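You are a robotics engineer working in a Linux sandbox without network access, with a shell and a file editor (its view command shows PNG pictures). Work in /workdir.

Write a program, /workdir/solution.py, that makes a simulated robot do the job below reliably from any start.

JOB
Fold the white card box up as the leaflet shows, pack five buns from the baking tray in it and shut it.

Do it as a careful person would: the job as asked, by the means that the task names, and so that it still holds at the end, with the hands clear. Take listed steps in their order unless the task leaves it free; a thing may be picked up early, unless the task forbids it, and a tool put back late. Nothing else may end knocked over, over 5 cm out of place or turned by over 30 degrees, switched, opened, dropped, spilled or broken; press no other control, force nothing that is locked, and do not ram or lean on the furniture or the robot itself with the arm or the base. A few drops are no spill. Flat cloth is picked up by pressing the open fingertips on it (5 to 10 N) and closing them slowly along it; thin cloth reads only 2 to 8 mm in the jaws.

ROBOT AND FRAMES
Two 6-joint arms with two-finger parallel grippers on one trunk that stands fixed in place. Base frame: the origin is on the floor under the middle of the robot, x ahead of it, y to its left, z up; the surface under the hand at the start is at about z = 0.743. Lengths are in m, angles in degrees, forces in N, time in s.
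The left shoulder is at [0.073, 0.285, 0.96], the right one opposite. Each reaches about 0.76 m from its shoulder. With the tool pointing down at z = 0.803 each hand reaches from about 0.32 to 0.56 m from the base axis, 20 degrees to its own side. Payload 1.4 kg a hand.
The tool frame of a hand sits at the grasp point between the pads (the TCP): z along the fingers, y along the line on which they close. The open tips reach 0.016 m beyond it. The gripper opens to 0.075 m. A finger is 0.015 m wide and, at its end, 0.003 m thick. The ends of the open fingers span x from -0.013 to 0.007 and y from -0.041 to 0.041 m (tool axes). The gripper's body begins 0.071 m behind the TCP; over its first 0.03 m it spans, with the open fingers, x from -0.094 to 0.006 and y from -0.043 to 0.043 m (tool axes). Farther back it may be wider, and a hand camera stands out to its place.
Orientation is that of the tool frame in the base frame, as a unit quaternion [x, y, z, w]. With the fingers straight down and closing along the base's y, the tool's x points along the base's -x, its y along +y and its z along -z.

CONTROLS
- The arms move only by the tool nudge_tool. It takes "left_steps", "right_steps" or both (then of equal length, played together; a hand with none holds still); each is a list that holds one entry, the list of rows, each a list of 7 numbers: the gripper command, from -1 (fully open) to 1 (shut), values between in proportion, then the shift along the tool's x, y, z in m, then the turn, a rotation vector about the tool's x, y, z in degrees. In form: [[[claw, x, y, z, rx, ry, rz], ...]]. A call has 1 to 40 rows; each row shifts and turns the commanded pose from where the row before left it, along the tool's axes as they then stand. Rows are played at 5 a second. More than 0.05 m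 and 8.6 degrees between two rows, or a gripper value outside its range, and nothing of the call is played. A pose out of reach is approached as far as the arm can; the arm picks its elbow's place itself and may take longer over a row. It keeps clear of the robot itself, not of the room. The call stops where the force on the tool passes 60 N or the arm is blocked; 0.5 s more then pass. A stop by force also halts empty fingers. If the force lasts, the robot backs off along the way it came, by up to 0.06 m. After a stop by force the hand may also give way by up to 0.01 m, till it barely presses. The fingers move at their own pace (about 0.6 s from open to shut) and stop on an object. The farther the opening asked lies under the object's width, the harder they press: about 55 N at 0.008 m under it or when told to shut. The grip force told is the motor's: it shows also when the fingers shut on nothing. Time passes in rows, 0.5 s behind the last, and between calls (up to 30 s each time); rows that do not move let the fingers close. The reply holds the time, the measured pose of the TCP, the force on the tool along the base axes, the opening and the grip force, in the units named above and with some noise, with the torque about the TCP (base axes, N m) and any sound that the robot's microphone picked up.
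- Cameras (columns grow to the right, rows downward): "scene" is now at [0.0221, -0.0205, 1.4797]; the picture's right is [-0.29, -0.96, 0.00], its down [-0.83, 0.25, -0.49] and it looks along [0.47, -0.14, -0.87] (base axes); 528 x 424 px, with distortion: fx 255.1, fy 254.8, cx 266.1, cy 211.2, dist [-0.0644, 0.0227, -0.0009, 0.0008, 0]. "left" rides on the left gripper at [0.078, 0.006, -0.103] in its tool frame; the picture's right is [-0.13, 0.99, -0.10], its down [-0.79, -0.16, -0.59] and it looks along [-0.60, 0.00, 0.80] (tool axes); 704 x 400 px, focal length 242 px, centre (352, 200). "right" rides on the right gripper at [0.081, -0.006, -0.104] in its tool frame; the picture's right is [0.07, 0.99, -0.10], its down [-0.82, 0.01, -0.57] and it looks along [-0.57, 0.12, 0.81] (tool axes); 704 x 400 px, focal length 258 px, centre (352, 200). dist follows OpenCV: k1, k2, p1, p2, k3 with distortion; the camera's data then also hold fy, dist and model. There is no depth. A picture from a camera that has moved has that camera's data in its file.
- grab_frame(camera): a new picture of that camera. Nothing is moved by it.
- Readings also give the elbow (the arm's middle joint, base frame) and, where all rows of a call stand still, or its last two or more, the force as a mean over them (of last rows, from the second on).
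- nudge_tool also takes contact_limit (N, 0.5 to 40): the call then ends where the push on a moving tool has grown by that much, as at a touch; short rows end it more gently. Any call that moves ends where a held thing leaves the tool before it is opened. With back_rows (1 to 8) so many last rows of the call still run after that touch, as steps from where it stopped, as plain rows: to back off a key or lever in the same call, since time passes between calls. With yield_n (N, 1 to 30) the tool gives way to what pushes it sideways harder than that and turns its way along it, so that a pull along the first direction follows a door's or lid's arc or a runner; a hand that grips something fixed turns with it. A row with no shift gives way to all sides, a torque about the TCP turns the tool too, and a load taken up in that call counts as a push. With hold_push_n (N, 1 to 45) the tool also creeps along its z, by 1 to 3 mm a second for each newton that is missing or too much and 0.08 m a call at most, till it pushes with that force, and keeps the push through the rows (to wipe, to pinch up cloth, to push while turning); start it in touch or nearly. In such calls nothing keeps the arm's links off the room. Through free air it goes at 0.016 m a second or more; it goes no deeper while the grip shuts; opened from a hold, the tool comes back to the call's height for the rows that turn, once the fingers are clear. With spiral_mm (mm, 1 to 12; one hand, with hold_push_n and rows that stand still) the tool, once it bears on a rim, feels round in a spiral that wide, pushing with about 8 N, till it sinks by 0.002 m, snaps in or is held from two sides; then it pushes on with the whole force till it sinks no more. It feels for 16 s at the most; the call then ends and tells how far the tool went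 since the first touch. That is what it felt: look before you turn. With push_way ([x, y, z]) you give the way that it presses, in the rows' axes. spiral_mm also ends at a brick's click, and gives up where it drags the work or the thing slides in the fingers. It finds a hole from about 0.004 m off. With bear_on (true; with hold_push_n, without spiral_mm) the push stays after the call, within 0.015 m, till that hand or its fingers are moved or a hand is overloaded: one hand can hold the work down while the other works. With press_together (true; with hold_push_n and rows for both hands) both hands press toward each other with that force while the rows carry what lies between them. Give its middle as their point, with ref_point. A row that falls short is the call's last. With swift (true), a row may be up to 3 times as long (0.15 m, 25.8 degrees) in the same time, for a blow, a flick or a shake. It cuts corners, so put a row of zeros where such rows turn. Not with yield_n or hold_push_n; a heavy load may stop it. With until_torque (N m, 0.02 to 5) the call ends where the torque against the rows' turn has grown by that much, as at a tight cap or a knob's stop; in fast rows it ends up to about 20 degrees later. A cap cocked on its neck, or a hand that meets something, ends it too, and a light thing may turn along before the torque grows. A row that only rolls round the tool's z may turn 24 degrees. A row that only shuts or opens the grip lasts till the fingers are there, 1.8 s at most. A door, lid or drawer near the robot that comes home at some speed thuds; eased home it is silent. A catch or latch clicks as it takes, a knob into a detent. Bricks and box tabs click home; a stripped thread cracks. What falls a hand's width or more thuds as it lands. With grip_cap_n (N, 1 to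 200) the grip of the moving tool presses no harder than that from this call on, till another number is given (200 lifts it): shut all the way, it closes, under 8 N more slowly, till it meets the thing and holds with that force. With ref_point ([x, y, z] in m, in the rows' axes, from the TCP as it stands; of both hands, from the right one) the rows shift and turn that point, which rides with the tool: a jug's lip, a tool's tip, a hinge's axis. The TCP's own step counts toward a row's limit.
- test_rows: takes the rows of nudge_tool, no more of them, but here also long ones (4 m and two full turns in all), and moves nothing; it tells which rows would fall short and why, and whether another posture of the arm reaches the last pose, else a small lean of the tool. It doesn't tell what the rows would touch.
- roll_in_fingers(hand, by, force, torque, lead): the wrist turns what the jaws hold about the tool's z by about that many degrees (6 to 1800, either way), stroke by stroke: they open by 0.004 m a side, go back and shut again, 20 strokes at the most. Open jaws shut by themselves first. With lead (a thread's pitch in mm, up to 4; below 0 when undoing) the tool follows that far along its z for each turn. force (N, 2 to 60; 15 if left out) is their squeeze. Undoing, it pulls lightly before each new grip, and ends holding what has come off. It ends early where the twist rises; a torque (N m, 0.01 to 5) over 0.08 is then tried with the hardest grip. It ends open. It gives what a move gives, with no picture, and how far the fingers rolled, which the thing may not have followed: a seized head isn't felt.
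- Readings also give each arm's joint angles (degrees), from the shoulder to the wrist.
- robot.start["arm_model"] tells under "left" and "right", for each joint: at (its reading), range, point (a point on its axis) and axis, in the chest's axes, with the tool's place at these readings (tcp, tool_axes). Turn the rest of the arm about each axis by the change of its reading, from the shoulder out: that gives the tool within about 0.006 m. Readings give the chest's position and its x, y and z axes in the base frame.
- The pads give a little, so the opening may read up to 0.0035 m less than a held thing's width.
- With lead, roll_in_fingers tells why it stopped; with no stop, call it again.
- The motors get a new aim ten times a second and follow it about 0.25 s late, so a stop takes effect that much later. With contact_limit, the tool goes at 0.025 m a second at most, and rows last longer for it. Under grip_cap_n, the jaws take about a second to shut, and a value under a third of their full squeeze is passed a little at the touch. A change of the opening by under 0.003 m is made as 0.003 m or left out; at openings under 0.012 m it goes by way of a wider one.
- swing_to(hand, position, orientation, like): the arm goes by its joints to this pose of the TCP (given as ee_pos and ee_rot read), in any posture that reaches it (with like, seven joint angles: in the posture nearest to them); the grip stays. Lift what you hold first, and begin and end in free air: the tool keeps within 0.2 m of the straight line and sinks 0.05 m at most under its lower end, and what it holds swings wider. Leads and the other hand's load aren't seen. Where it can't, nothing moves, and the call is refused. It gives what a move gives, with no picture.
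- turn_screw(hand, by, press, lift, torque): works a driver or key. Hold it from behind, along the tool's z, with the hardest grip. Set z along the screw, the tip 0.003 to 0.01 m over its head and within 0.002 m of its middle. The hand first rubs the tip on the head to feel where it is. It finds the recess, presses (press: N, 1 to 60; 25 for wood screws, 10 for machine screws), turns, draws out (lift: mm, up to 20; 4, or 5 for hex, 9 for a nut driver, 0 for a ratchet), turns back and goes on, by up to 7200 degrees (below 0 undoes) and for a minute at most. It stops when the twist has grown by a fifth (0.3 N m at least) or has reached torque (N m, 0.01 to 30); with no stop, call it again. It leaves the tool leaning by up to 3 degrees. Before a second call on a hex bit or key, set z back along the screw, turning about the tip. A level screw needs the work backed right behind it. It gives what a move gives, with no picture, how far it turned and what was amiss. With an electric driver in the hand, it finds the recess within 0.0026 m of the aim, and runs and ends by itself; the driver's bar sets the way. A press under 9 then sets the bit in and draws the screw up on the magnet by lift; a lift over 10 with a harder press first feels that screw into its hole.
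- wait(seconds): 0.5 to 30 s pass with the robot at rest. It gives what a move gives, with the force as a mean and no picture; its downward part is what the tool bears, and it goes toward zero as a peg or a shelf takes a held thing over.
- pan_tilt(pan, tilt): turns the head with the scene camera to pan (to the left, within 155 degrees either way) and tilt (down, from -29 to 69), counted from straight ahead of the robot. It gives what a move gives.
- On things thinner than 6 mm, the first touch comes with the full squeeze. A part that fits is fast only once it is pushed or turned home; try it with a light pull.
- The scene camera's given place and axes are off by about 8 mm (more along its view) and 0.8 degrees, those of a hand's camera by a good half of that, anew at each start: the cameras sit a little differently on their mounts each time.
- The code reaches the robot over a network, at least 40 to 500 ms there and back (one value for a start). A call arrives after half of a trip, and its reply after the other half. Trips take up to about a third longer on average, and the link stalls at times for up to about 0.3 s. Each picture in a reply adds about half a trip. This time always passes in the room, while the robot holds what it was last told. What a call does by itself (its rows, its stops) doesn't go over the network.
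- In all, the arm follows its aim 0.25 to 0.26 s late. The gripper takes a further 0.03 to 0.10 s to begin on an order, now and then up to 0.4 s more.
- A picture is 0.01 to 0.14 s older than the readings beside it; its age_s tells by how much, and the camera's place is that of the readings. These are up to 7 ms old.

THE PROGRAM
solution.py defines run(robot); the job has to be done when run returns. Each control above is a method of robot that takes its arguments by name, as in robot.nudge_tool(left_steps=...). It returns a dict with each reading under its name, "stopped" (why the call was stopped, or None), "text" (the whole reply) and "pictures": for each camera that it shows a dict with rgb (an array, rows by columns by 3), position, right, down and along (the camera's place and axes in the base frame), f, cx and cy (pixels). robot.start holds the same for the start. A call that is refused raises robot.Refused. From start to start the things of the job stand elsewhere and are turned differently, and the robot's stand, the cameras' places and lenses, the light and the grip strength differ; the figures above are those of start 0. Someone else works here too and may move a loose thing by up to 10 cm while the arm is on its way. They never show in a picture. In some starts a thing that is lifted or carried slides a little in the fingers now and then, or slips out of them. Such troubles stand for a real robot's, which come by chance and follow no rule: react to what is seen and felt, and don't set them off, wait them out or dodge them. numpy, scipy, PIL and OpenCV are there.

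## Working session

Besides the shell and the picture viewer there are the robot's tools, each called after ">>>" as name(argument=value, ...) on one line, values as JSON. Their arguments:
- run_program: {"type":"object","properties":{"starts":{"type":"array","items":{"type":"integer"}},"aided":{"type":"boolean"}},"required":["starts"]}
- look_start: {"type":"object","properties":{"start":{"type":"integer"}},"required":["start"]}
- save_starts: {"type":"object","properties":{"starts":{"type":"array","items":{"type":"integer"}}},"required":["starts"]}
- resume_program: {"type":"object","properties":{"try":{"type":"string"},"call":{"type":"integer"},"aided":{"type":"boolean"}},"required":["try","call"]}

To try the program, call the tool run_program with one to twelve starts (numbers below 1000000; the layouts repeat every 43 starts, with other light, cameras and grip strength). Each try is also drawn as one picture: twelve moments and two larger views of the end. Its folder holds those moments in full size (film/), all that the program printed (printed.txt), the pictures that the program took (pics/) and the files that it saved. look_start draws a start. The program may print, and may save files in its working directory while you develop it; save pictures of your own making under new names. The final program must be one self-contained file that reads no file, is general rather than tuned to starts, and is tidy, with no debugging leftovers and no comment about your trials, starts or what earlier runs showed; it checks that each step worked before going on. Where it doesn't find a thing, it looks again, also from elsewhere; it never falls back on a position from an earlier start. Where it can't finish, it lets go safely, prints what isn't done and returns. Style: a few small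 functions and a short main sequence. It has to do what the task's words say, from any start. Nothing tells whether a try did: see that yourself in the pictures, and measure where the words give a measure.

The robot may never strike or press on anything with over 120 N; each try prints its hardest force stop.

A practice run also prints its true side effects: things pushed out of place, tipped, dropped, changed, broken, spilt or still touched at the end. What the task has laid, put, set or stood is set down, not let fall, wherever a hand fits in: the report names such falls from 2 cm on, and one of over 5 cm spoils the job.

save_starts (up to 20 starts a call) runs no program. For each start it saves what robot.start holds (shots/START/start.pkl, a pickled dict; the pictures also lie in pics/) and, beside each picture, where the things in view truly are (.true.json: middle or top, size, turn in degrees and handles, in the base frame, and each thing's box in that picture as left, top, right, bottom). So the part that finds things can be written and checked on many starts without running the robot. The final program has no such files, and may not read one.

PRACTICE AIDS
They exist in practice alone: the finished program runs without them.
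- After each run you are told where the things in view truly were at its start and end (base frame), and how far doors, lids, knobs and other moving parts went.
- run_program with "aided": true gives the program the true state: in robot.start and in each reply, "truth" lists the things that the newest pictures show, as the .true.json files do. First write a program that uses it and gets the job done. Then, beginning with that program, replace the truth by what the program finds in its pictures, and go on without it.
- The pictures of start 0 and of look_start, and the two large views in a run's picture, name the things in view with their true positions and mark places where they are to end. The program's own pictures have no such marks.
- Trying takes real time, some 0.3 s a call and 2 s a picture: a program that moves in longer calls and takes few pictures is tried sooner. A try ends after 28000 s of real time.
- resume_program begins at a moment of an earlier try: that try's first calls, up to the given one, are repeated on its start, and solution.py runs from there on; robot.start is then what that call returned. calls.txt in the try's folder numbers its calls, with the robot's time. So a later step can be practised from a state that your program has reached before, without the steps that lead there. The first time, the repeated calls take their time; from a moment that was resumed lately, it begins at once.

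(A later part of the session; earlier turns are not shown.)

```bash
cd /workdir && ls && cat lib0.py && cat lib1.py && cat mk.py
```

```text
cal.pkl
cal1.py
cal2.py
e1.py
e2.py
e3.py
e4.py
e5.py
lib0.py
lib1.py
mk.py
mont.py
pics
runs
shots
solution.py
start0
stats.py
v
vis0.py
vis1.py
import pickle
import numpy as np
import cv2
from scipy.spatial.transform import Rotation as Rot


def unit(v):
    v = np.asarray(v, float)
    return v / np.linalg.norm(v)


def turn(axis, deg):
    return Rot.from_rotvec(unit(axis) * np.radians(deg)).as_matrix()


X, Y, Z = np.eye(3)
DOWN = np.diag([-1.0, 1.0, -1.0])


def cam_axes(p):
    return np.array([p["right"], p["down"], p["along"]], float).T


def cam_K(p):
    return np.array([[p["f"], 0, p["cx"]], [0, p.get("fy", p["f"]), p["cy"]], [0, 0, 1.0]]), np.array(p.get("dist", [0] * 5), float)


def project(p, pts):
    K, d = cam_K(p)
    c = (np.asarray(pts, float).reshape(-1, 3) - p["position"]) @ cam_axes(p)
    x, y = c[:, 0] / c[:, 2], c[:, 1] / c[:, 2]
    r2 = x * x + y * y
    k = 1 + d[0] * r2 + d[1] * r2 ** 2 + d[4] * r2 ** 3
    u = x * k + 2 * d[2] * x * y + d[3] * (r2 + 2 * x * x)
    v = y * k + d[2] * (r2 + 2 * y * y) + 2 * d[3] * x * y
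    uv = np.c_[K[0, 0] * u + K[0, 2], K[1, 1] * v + K[1, 2]]
    uv[c[:, 2] < 0.01] = -1e4
    return uv


def rays(p, uv):
    K, d = cam_K(p)
    n = cv2.undistortPoints(np.asarray(uv, float).reshape(-1, 1, 2), K, d).reshape(-1, 2)
    return np.c_[n, np.ones(len(n))] @ cam_axes(p).T


def on_plane(p, uv, z):
    r = rays(p, uv)
    return p["position"] + r * ((z - p["position"][2]) / r[:, 2])[:, None]


class Kin:
    def __init__(self, start, side):
        m = start["arm_model"][side]
        self.use = [0, 1, 3, 4, 5, 6]
        C = np.array(start["chest axes"]).T
        c = np.array(start["chest position"])
        self.at = np.array(m["at"])[self.use]
        self.range = np.array(m["range"])[self.use]
        self.point = np.array(m["point"])[self.use] @ C.T + c
        self.axis = np.array(m["axis"])[self.use] @ C.T
        self.axis /= np.linalg.norm(self.axis, axis=1)[:, None]
        self.tcp = C @ m["tcp"] + c
        self.R = Rot.from_matrix(C @ np.array(m["tool_axes"]).T).as_matrix()

    def fk(self, q):
        R, t = np.eye(3), np.zeros(3)
        pts, axs = [], []
        rs = Rot.from_rotvec(self.axis * np.radians(q - self.at)[:, None]).as_matrix()
        for p, a, r in zip(self.point, self.axis, rs):
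            pts.append(R @ p + t)
            axs.append(R @ a)
            t = R @ (p - r @ p) + t
            R = R @ r
        return R @ self.tcp + t, R @ self.R, np.array(pts), np.array(axs)

    def ik(self, p, R, q=None, n=60):
        q = (self.at if q is None else np.array(q, float)).copy()
        for _ in range(n):
            pp, RR, pts, axs = self.fk(q)
            e = np.r_[p - pp, 0.2 * Rot.from_matrix(R @ RR.T).as_rotvec()]
            if np.linalg.norm(e) < 1e-4:
                break
            J = np.r_[np.cross(axs, pp - pts).T, 0.2 * axs.T]
            dq = np.degrees(np.linalg.solve(J.T @ J + 1e-4 * np.eye(6), J.T @ e))
            q = np.clip(q + dq * min(1, 20 / np.abs(dq).max()), self.range[:, 0], self.range[:, 1])
        return q, np.linalg.norm(e)


LOG = []
np.set_printoptions(precision=1, suppress=True, linewidth=170)
TIP = np.array([0, 0, 0.016])
KP = np.array([80, 80, 80, 10, 10, 10.0])
G = {}
RESUME = None


def rotvec(R):
    return Rot.from_matrix(R).as_rotvec()


class Arm:
    def __init__(self, robot, side):
        self.robot, self.side = robot, side
        G["r"] = robot.start
        G["robot"] = robot
        G[side] = self
        if RESUME:
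            self.kin = Kin(RESUME["start"], side)
            self.__dict__.update(RESUME[side])
            G["B"], G["c"] = RESUME["box"]
            return
        self.kin = Kin(robot.start, side)
        self.off = np.zeros(6)
        self.cam = np.zeros(3)
        self.p, self.R = self.read()
        self.cmd = self.raw()
        self.F = np.zeros(3)
        self.q = self.joints()
        self.claw = float(np.clip(1 - robot.start[side + "_gripper_width"] / 0.0375, -1, 1))

    def joints(self):
        return np.array(G["r"][self.side + "_joint angles"])[self.kin.use]

    def raw(self):
        return np.array(G["r"][self.side + "_ee_pos"]), Rot.from_quat(G["r"][self.side + "_ee_rot"]).as_matrix()

    def fine(self):
        return self.kin.ik(*self.raw(), self.joints())[0]

    def read(self):
        p, R = self.kin.fk(self.fine() + self.off)[:2]
        return p + R @ TIP, R

    def rows(self, p=None, R=None, claw=None, F=None, step=0.03, ang=7.0, n=1):
        p = self.p if p is None else np.array(p, float)
        R = self.R if R is None else R
        F = self.F if F is None else np.zeros(3) + F
        self.claw = self.claw if claw is None else claw
        rv = rotvec(self.R.T @ R)
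        n = int(np.ceil(max(n, np.linalg.norm(p - self.p) / step, np.degrees(np.linalg.norm(rv)) / ang, np.linalg.norm(F - self.F) / 4)))
        out = []
        for s in np.arange(1, n + 1) / n:
            Rs = self.R @ Rot.from_rotvec(rv * s).as_matrix()
            ps = self.p + s * (p - self.p)
            self.q, e = self.kin.ik(ps - Rs @ TIP, Rs, self.q)
            if e > 0.002:
                print("IK miss", self.side, ps * 1000, round(e * 1000), self.q)
            _, _, pts, axs = self.kin.fk(self.q)
            dq = np.degrees(np.cross(axs, ps - pts) @ (self.F + s * (F - self.F)) / KP)
            pc, Rc = self.kin.fk(self.q - self.off + dq)[:2]
            d, w = self.cmd[1].T @ (pc - self.cmd[0]), rotvec(self.cmd[1].T @ Rc)
            k = int(np.ceil(max(1, np.linalg.norm(d) / 0.048, np.degrees(np.linalg.norm(w)) / 8.4)))
            for j in range(k):
                out.append([float(v) for v in (self.claw, *Rot.from_rotvec(-w * j / k).apply(d / k), *np.degrees(w / k))])
            self.cmd = pc, Rc
        self.p, self.R, self.F = p, R, F
        return out

    def play(self, rows, **kw):
        play({self: rows}, **kw)

    def go(self, *a, **kw):
        self.play(self.rows(*a, **kw))

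    def push(self):
        """force that the tip exerts, from the joints' deflection"""
        p, R = self.read()
        qm = self.fine()
        qc, _ = self.kin.ik(*self.cmd, qm)
        _, _, pts, axs = self.kin.fk(qm)
        return np.linalg.lstsq(np.cross(axs, p - pts) / KP[:, None], np.radians(qc - qm), rcond=None)[0]

    def say(self):
        p, R = self.read()
        B, c = G.get("B", np.eye(3)), G.get("c", np.zeros(3))
        return f"{self.side[0]} at {(p - c) @ B * 1000} err {(p - self.p) @ B * 1000} F {self.push() @ B} w {G['r'][self.side + '_gripper_width'] * 1000:.1f}"


SHORT = {"left side": "Ls", "right side": "Rs", "left front ear": "LF", "right front ear": "RF", "left back ear": "LB", "right back ear": "RB", "front wall": "fw", "wall top": "wt", "inner wall": "iw", "back wall": "bw", "lid": "lid", "left lid wing": "Lw", "right lid wing": "Rw", "lid flap": "fl"}


def truth_text(r):
    out = []
    for t in r.get("truth", []):
        if t["name"] == "white card box":
            out.append(f"box {[round(v * 1000) for v in t['centre']]} {t['yaw']:.0f}" + (f" tilt {t['tilt']}" if t["tilt"] else ""))
        elif "now" in t and abs(t["now"]) > 0:
            out.append(f"{SHORT.get(t['name'][15:], t['name'])} {t['now']:.0f}")
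    return " ".join(out)


def play(rows, **kw):
    n = max(len(v) for v in rows.values())
    rows = {a: v + [[a.claw] + [0.0] * 6] * (n - len(v)) for a, v in rows.items()}
    for i in range(0, n, 40):
        r = G["r"] = G["robot"].nudge_tool(**{a.side + "_steps": [v[i:i + 40]] for a, v in rows.items()}, **kw)
        LOG.append(dict(r, state=state()))
        extra = [l for l in r["text"].split("\n") if not l.startswith(("t:", "left_", "right_", "chest", "head", "left joints", "right joints"))]
        note(len(LOG), *[a.say() for a in rows], "|", truth_text(r), *extra)


def snap(c):
    r = G["robot"].grab_frame(camera=c)
    LOG.append(dict(G["r"], **r, state=state()))
    note(len(LOG), "snap", c, len(r.get("truth", [])))
    return r["pictures"][c]


def note(*a):
    with open("notes.txt", "a") as f:
        print(*a, file=f)


def run(robot):
    try:
        main(robot)
    finally:
        pickle.dump(LOG, open("log.pkl", "wb"))


def true_angle(n):
    for t in G["r"].get("truth", []):
        if SHORT.get(t["name"][15:]) == n:
            return t["now"]


def true_frame():
    th = {t["name"][15:]: t for t in G["r"]["truth"] if t["name"].startswith("white card box")}
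    c = np.array(th[""]["centre"]) - [0, 0, 0.0015]
    a = np.radians(th[""]["yaw"])
    piv = {"front wall": -90, "back wall": 90, "left side": 180, "right side": 0}
    ds = [np.angle(complex(*(np.array(th[k]["pivot"]) - c)[:2]) * np.exp(-1j * (a + np.radians(v)))) for k, v in piv.items() if k in th]
    G["B"], G["c"] = turn(Z, np.degrees(a + np.mean(ds + [0]))), c
    return G["B"], c


def P(x, y, z):
    return G["c"] + G["B"] @ np.array([x, y, z]) / 1000


def inbox(p):
    return (p - G["c"]) @ G["B"] * 1000


def state():
    out = {k: {n: v for n, v in G[k].__dict__.items() if n not in ("robot", "kin")} for k in ("left", "right")}
    out["box"] = G.get("B"), G.get("c")
    out["start"] = RESUME["start"] if RESUME else {k: G["robot"].start[k] for k in ("arm_model", "chest axes", "chest position")}
    return out


def hand_picture(arm):
    """picture with the camera's place corrected"""
    p = half(snap(arm.side))
    c, R = arm.raw()
    if not arm.cam.any():
        arm.cam = tips(p, c, R)[0]
    t, T = arm.read()
    p["position"] = t + T @ ((p["position"] - c) @ R + arm.cam - TIP)
    p["right"], p["down"], p["along"] = (T @ R.T @ cam_axes(p)).T
    return p


def seen_tip(arm):
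    p = hand_picture(arm)
    q, n, e = fit(p, G["B"], G["c"] + 0.003 * Z)
    E = cam_axes(q) @ cam_axes(p).T
    t, T = arm.read()
    t2 = q["position"] + E @ (t - p["position"])
    note("fit", n, round(e, 2), (t2 - t) * 1000, np.degrees(rotvec(E)))
    return t2, E @ T


def facing(arm, p, lean=0, roll=0, bank=0):
    head = np.degrees(np.arctan2(*(p - arm.kin.point[0])[1::-1]))
    return turn(Z, head) @ turn(Y, -lean) @ turn(X, bank) @ turn(Z, roll) @ DOWN


def calibrate(arm, poses):
    obs = []
    for p, R in poses:
        arm.go(p, R, -1, step=0.045, ang=8)
        obs.append((arm.fine(), *seen_tip(arm)))
    def res(off):
        out = [off / 2]
        for q, t, T in obs:
            p, R = arm.kin.fk(q + off)[:2]
            out += [(p + R @ TIP - t) / 0.002, np.degrees(rotvec(R @ T.T)) / 0.35]
        return np.concatenate(out)
    r = least_squares(res, arm.off)
    arm.q = arm.q + r.x - arm.off
    arm.off = r.x
    p, arm.R = arm.kin.fk(arm.q)[:2]
    arm.p = p + arm.R @ TIP
    note("off", arm.off, r.cost)


def claw(w):
    return float(np.clip(1 - w / 37.5, -1, 1))
import sys,pickle,base64
src=''.join(open(f).read() for f in ('lib0.py','vis1.py','lib1.py',sys.argv[1]))
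if len(sys.argv)>2:
    st=pickle.load(open(f'runs/{sys.argv[2]}/log.pkl','rb'))[int(sys.argv[3])-1]['state']
    src+='\nimport base64\nRESUME=pickle.loads(base64.b64decode(%r))\n'%base64.b64encode(pickle.dumps(st))
open('solution.py','w').write(src)
compile(src,'s','exec')
```

```bash
cd /workdir && cat vis1.py && cat e5.py && cat mont.py && ls runs runs/011_start23 && cat runs/011_start23/calls.txt
```

```text
from scipy.ndimage import map_coordinates
from scipy.optimize import least_squares
HALF=[(0,-198),(33,-198),(35,-201),(67,-201),(69,-198),(86,-198),(88,-152),(93,-151.6),(128,-151.6),(139,-130),(139,-93),(141,-93),(141,93),(139,93),(139,129),(128,149),(93,149),(87,152),(100,155.5),(112.5,170),(127.5,200),(127.5,305),(87,321),(87,328.6),(81,328.6),(70,369),(0,369)]
OUT=np.array(HALF+[(-x,y) for x,y in HALF[::-1][1:]],float)
CRE=[((s*91.5,-90),(s*91.5,90)) for s in(1,-1)]+[((-85,y),(85,y)) for y in (96.5,146.3,328.6)]+[((-28,-96.5),(28,-96.5))]+[((s*87,160),(s*87,315)) for s in(1,-1)]
def samples(segs,d=5):
    P,T=[],[]
    for a,b in segs:
        a,b=np.array(a,float),np.array(b,float);L=np.linalg.norm(b-a)
        if L<10: continue
        for s in np.arange(3,L-2,d): P.append(a+(b-a)*s/L);T.append((b-a)/L)
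    return np.c_[P,np.zeros(len(P))]/1000,np.c_[T,np.zeros(len(T))]
def moved(p,x,piv):
    R=Rot.from_rotvec(x[3:6]).as_matrix();q=dict(p)
    q['position']=R@(np.array(p['position'])-piv)+piv+x[:3]
    q['right'],q['down'],q['along']=(R@cam_axes(p)).T
    if len(x)>6:
        q['f']=p['f']*(1+x[6]);q['dist']=[p.get('dist',[0])[0]+x[7],0,0,0,0];q['cx']=p['cx']+x[8]*100;q['cy']=p['cy']+x[9]*100
    return q
def fit(p,B,c,ranges=(30,20,10,5,3,3),wout=1,npar=6):
    im=p['rgb'].astype(np.float32);g=cv2.GaussianBlur(im.min(2)/np.percentile(im.min(2),80),(0,0),1.0)
    dark=cv2.dilate(cv2.morphologyEx((im.max(2)<95).astype(np.uint8),cv2.MORPH_OPEN,np.ones((7,7))),np.ones((11,11)))
    g2=cv2.GaussianBlur(g,(0,0),2)
    Po,To=samples(zip(OUT[:-1],OUT[1:]));Pc,Tc=samples(CRE)
    Pw=np.r_[Po,Pc]@B.T+c;Tw=np.r_[To,Tc]@B.T;isc=np.arange(len(Pw))>=len(Po)
    for rg in ranges:
        uv=project(p,Pw);t=project(p,Pw+Tw*1e-3)-uv;t/=np.linalg.norm(t,axis=1)[:,None]+1e-9
        n=np.c_[-t[:,1],t[:,0]]
        s=np.arange(-rg-6,rg+6.1,0.5);xy=uv[:,None]+n[:,None]*s[None,:,None]
        v=map_coordinates(g,[xy[...,1],xy[...,0]],order=1,cval=np.nan);v2=map_coordinates(g2,[xy[...,1],xy[...,0]],order=1,cval=np.nan)
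        m=map_coordinates(dark,[xy[...,1],xy[...,0]],order=0,cval=1)
        sc=np.where(isc[:,None],5*(v2[:,:-24]+v2[:,24:]-2*v2[:,12:-12]),v[:,10:-14]-v[:,14:-10]);sc=np.nan_to_num(sc)*(m[:,12:-12]==0)
        k=sc.argmax(1);ok=(sc.max(1)>0.12)&(k>0)&(k<sc.shape[1]-1)
        if rg>10: ok&=~isc
        kk=np.clip(k,1,sc.shape[1]-2);i=np.arange(len(k));a,b,d=sc[i,kk-1],sc[i,kk],sc[i,kk+1]
        tgt=uv+n*(s[12:-12][k]+np.clip(0.25*(a-d)/(a-2*b+d-1e-9),-.5,.5))[:,None]
        piv=Pw[ok].mean(0)
        w=np.where(isc,1,wout if rg<10 else 1)[ok]
        f=lambda x:w*((project(moved(p,x,piv),Pw[ok])-tgt[ok])*n[ok]).sum(1)
        r=least_squares(f,np.zeros(6 if rg>5 else npar),loss='cauchy',f_scale=max(0.7,rg/6),x_scale=0.01)
        p=moved(p,r.x,piv)
    p['info']=r.jac.T@r.jac;p['piv']=piv
    return p,ok.sum(),np.median(abs(r.fun))
def tips(p,c,R):
    P=np.array([[0.007,-0.039,0.016],[0.007,0.039,0.016]])@R.T+c
    uv=project(p,P);back=project(p,P+R@[-0.003,0,-0.01]);out=[]
    for a,b in zip(uv,back):
        d=unit(a-b);S=4
        im=cv2.resize(cv2.getRectSubPix(p['rgb'].max(2),(71,71),tuple(a)),None,fx=S,fy=S,interpolation=cv2.INTER_CUBIC)
        lo=np.percentile(im,8);hi=np.percentile(im,55)
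        n,lab,st,_=cv2.connectedComponentsWithStats(cv2.morphologyEx((im<(lo+hi)/2).astype(np.uint8),cv2.MORPH_OPEN,cv2.getStructuringElement(cv2.MORPH_ELLIPSE,(15,15))))
        k=np.bincount(lab[-1][lab[-1]>0]).argmax()
        v,u=np.nonzero(lab==k);q=(np.c_[u,v]+0.5)/S-0.5-35+a;h=q@d
        top=q[h>h.max()-2].mean(0);out.append(top+d*(h.max()-top@d))
    f=lambda x:(project(dict(p,position=p['position']+R@x),P)-out).ravel()
    r=least_squares(f,np.zeros(3),x_scale=0.01)
    return r.x,r.fun
def half(p): return dict(p,cx=p['cx']-0.5,cy=p['cy']-0.5,position=np.array(p['position']))


def main(robot):
    L, R = Arm(robot, "left"), Arm(robot, "right")
    B, c = true_frame()
    edge = c[1] > 0.14
    Rl = lambda lean: G["B"] @ turn(Y, -lean) @ turn(Z, -90) @ DOWN
    y = -55 if edge else 50
    if edge:
        R.go(R.p - 0.15 * Y)
    calibrate(L, [(P(-30, 60, 80), facing(L, c, 10)), (P(-110, y + 40, 80), Rl(0))])
    def about(finger, w, x, z, lean, F, **kw):
        Rt = Rl(lean)
        return L.rows(P(x, y, z) - Rt @ [0, finger * w / 2000, 0], Rt, claw(w), F=G["B"] @ F, **kw)
    if edge:
        L.play(about(1, 66, -79, 3, 0, [0, 0, 0], step=0.015) + L.rows(F=-4 * Z))
        L.play(about(1, 66, -104, 3, 0, [-1, 0, -4], step=0.005))
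        L.play(L.rows(F=0) + L.rows(L.p + 0.03 * Z))
        true_frame()
        L.play(about(1, 62, -84, 40, 30, [0, 0, 0]) + about(1, 62, -84, 3, 30, [0, 0, 0], step=0.01) + L.rows(F=-5 * Z))
        for w in (50, 40, 30, 20, 10):
            L.play(about(1, w, -84, 3, 30, [0, 0, -5], n=2))
        snap("left")
        L.play(about(1, 10, -84, 3, 0, [0, 0, -2], n=2))
    else:
        L.play(about(1, 66, -79, 20, 2, [0, 0, 0]) + L.rows(n=2))
        t, _ = seen_tip(L)
        G["c"] = G["c"] + L.read()[0] - t
        L.play(about(1, 66, -79, 3, 2, [0, 0, 0], step=0.008) + L.rows(F=-15 * Z))
        L.play(about(1, 60, -82, 2, 2, [0, 0, -15], n=3))
        for w, lean in ((56, 0), (56, -3), (56, -6), (53, -12), (53, -20)):
            L.play(about(1, w, -84, 2, lean, [0, 0, -15], n=2))
        snap("left")
        L.play(L.rows(F=0, claw=-1, n=3) + L.rows(L.p + 0.03 * Z))
        print("B", truth_text(G["r"]))
        true_frame()
        if true_angle("Ls") < 6:
            return
        L.play(about(1, 75, -78, 20, 2, [0, 0, 0]) + about(1, 75, -78, 3, 2, [0, 0, -10]))
        L.play(about(1, 60, -82, 3, 0, [0, 0, -10]))
        L.play(about(1, 50, -84, 3, -20, [0, 0, -10]))
        L.play(about(1, 10, -84, 3, -20, [0, 0, -10], n=3))
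    def grip(a, w, n=1):
        u = np.array([-np.cos(np.radians(a)), 0, np.sin(np.radians(a))])
        return L.rows(P(*(np.array([-91.5, 40, 1.5]) + 20 * u)), Rl(90 - a), claw(w), F=0, n=n)
    L.play(L.rows(claw=-1, F=0, n=3) + L.rows(L.p + 0.015 * Z))
    true_frame()
    L.play(grip(90, 75, 4))
    for a in (90, 105, 120):
        L.play(grip(90, 0, 5) + grip(a, 0), grip_cap_n=20)
        print(a, truth_text(G["r"]), end=" -> ")
        L.play(grip(a, 75, 4) + grip(90, 75))
        print(truth_text(G["r"]))
        true_frame()
    snap("left")
    L.go(n=25)
    L.go(P(-91, 40, 90))
import sys,cv2,numpy as np
out,cols,scale=sys.argv[1],int(sys.argv[2]),float(sys.argv[3])
ims=[cv2.imread(f) for f in sys.argv[4:]]
h=max(i.shape[0] for i in ims);w=max(i.shape[1] for i in ims)
ims=[cv2.copyMakeBorder(i,0,h-i.shape[0],0,w-i.shape[1],0) for i in ims]
ims=[cv2.resize(i,None,fx=scale,fy=scale,interpolation=cv2.INTER_AREA if scale<1 else cv2.INTER_CUBIC) for i in ims]
for i,f in zip(ims,sys.argv[4:]): cv2.putText(i,f.split('/')[-1][:-4],(3,14),0,0.5,(0,255,0),1)
while len(ims)%cols: ims.append(ims[0]*0)
cv2.imwrite(out,np.vstack([np.hstack(ims[j:j+cols]) for j in range(0,len(ims),cols)]))
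runs:
004_start0
005_start0
006_start0
007_start0
008_start0
008_start43
008_start9
009_start0
009_start13
009_start23
010_start0
010_start23
011_start23
011_start26

runs/011_start23:
calls.txt
film
film.png
log.pkl
notes.txt
pics
printed.txt
solution.py
1 1.7 s nudge_tool
2 1.9 s grab_frame
3 4.5 s nudge_tool
4 4.8 s grab_frame
5 6.7 s nudge_tool
6 7.0 s grab_frame
7 9.3 s nudge_tool
8 10.9 s nudge_tool
9 12.1 s nudge_tool
10 13.2 s nudge_tool
11 14.4 s nudge_tool
12 15.5 s nudge_tool
13 16.7 s nudge_tool
14 16.9 s grab_frame
15 19.0 s nudge_tool
16 21.1 s nudge_tool
17 22.6 s nudge_tool
18 23.9 s nudge_tool
19 25.3 s nudge_tool
20 26.9 s nudge_tool
21 28.4 s nudge_tool
22 33.8 s nudge_tool
23 36.1 s nudge_tool
24 42.2 s nudge_tool
25 44.9 s nudge_tool
26 51.0 s nudge_tool
27 54.0 s nudge_tool
28 54.2 s grab_frame
29 60.1 s nudge_tool
30 61.4 s nudge_tool
```

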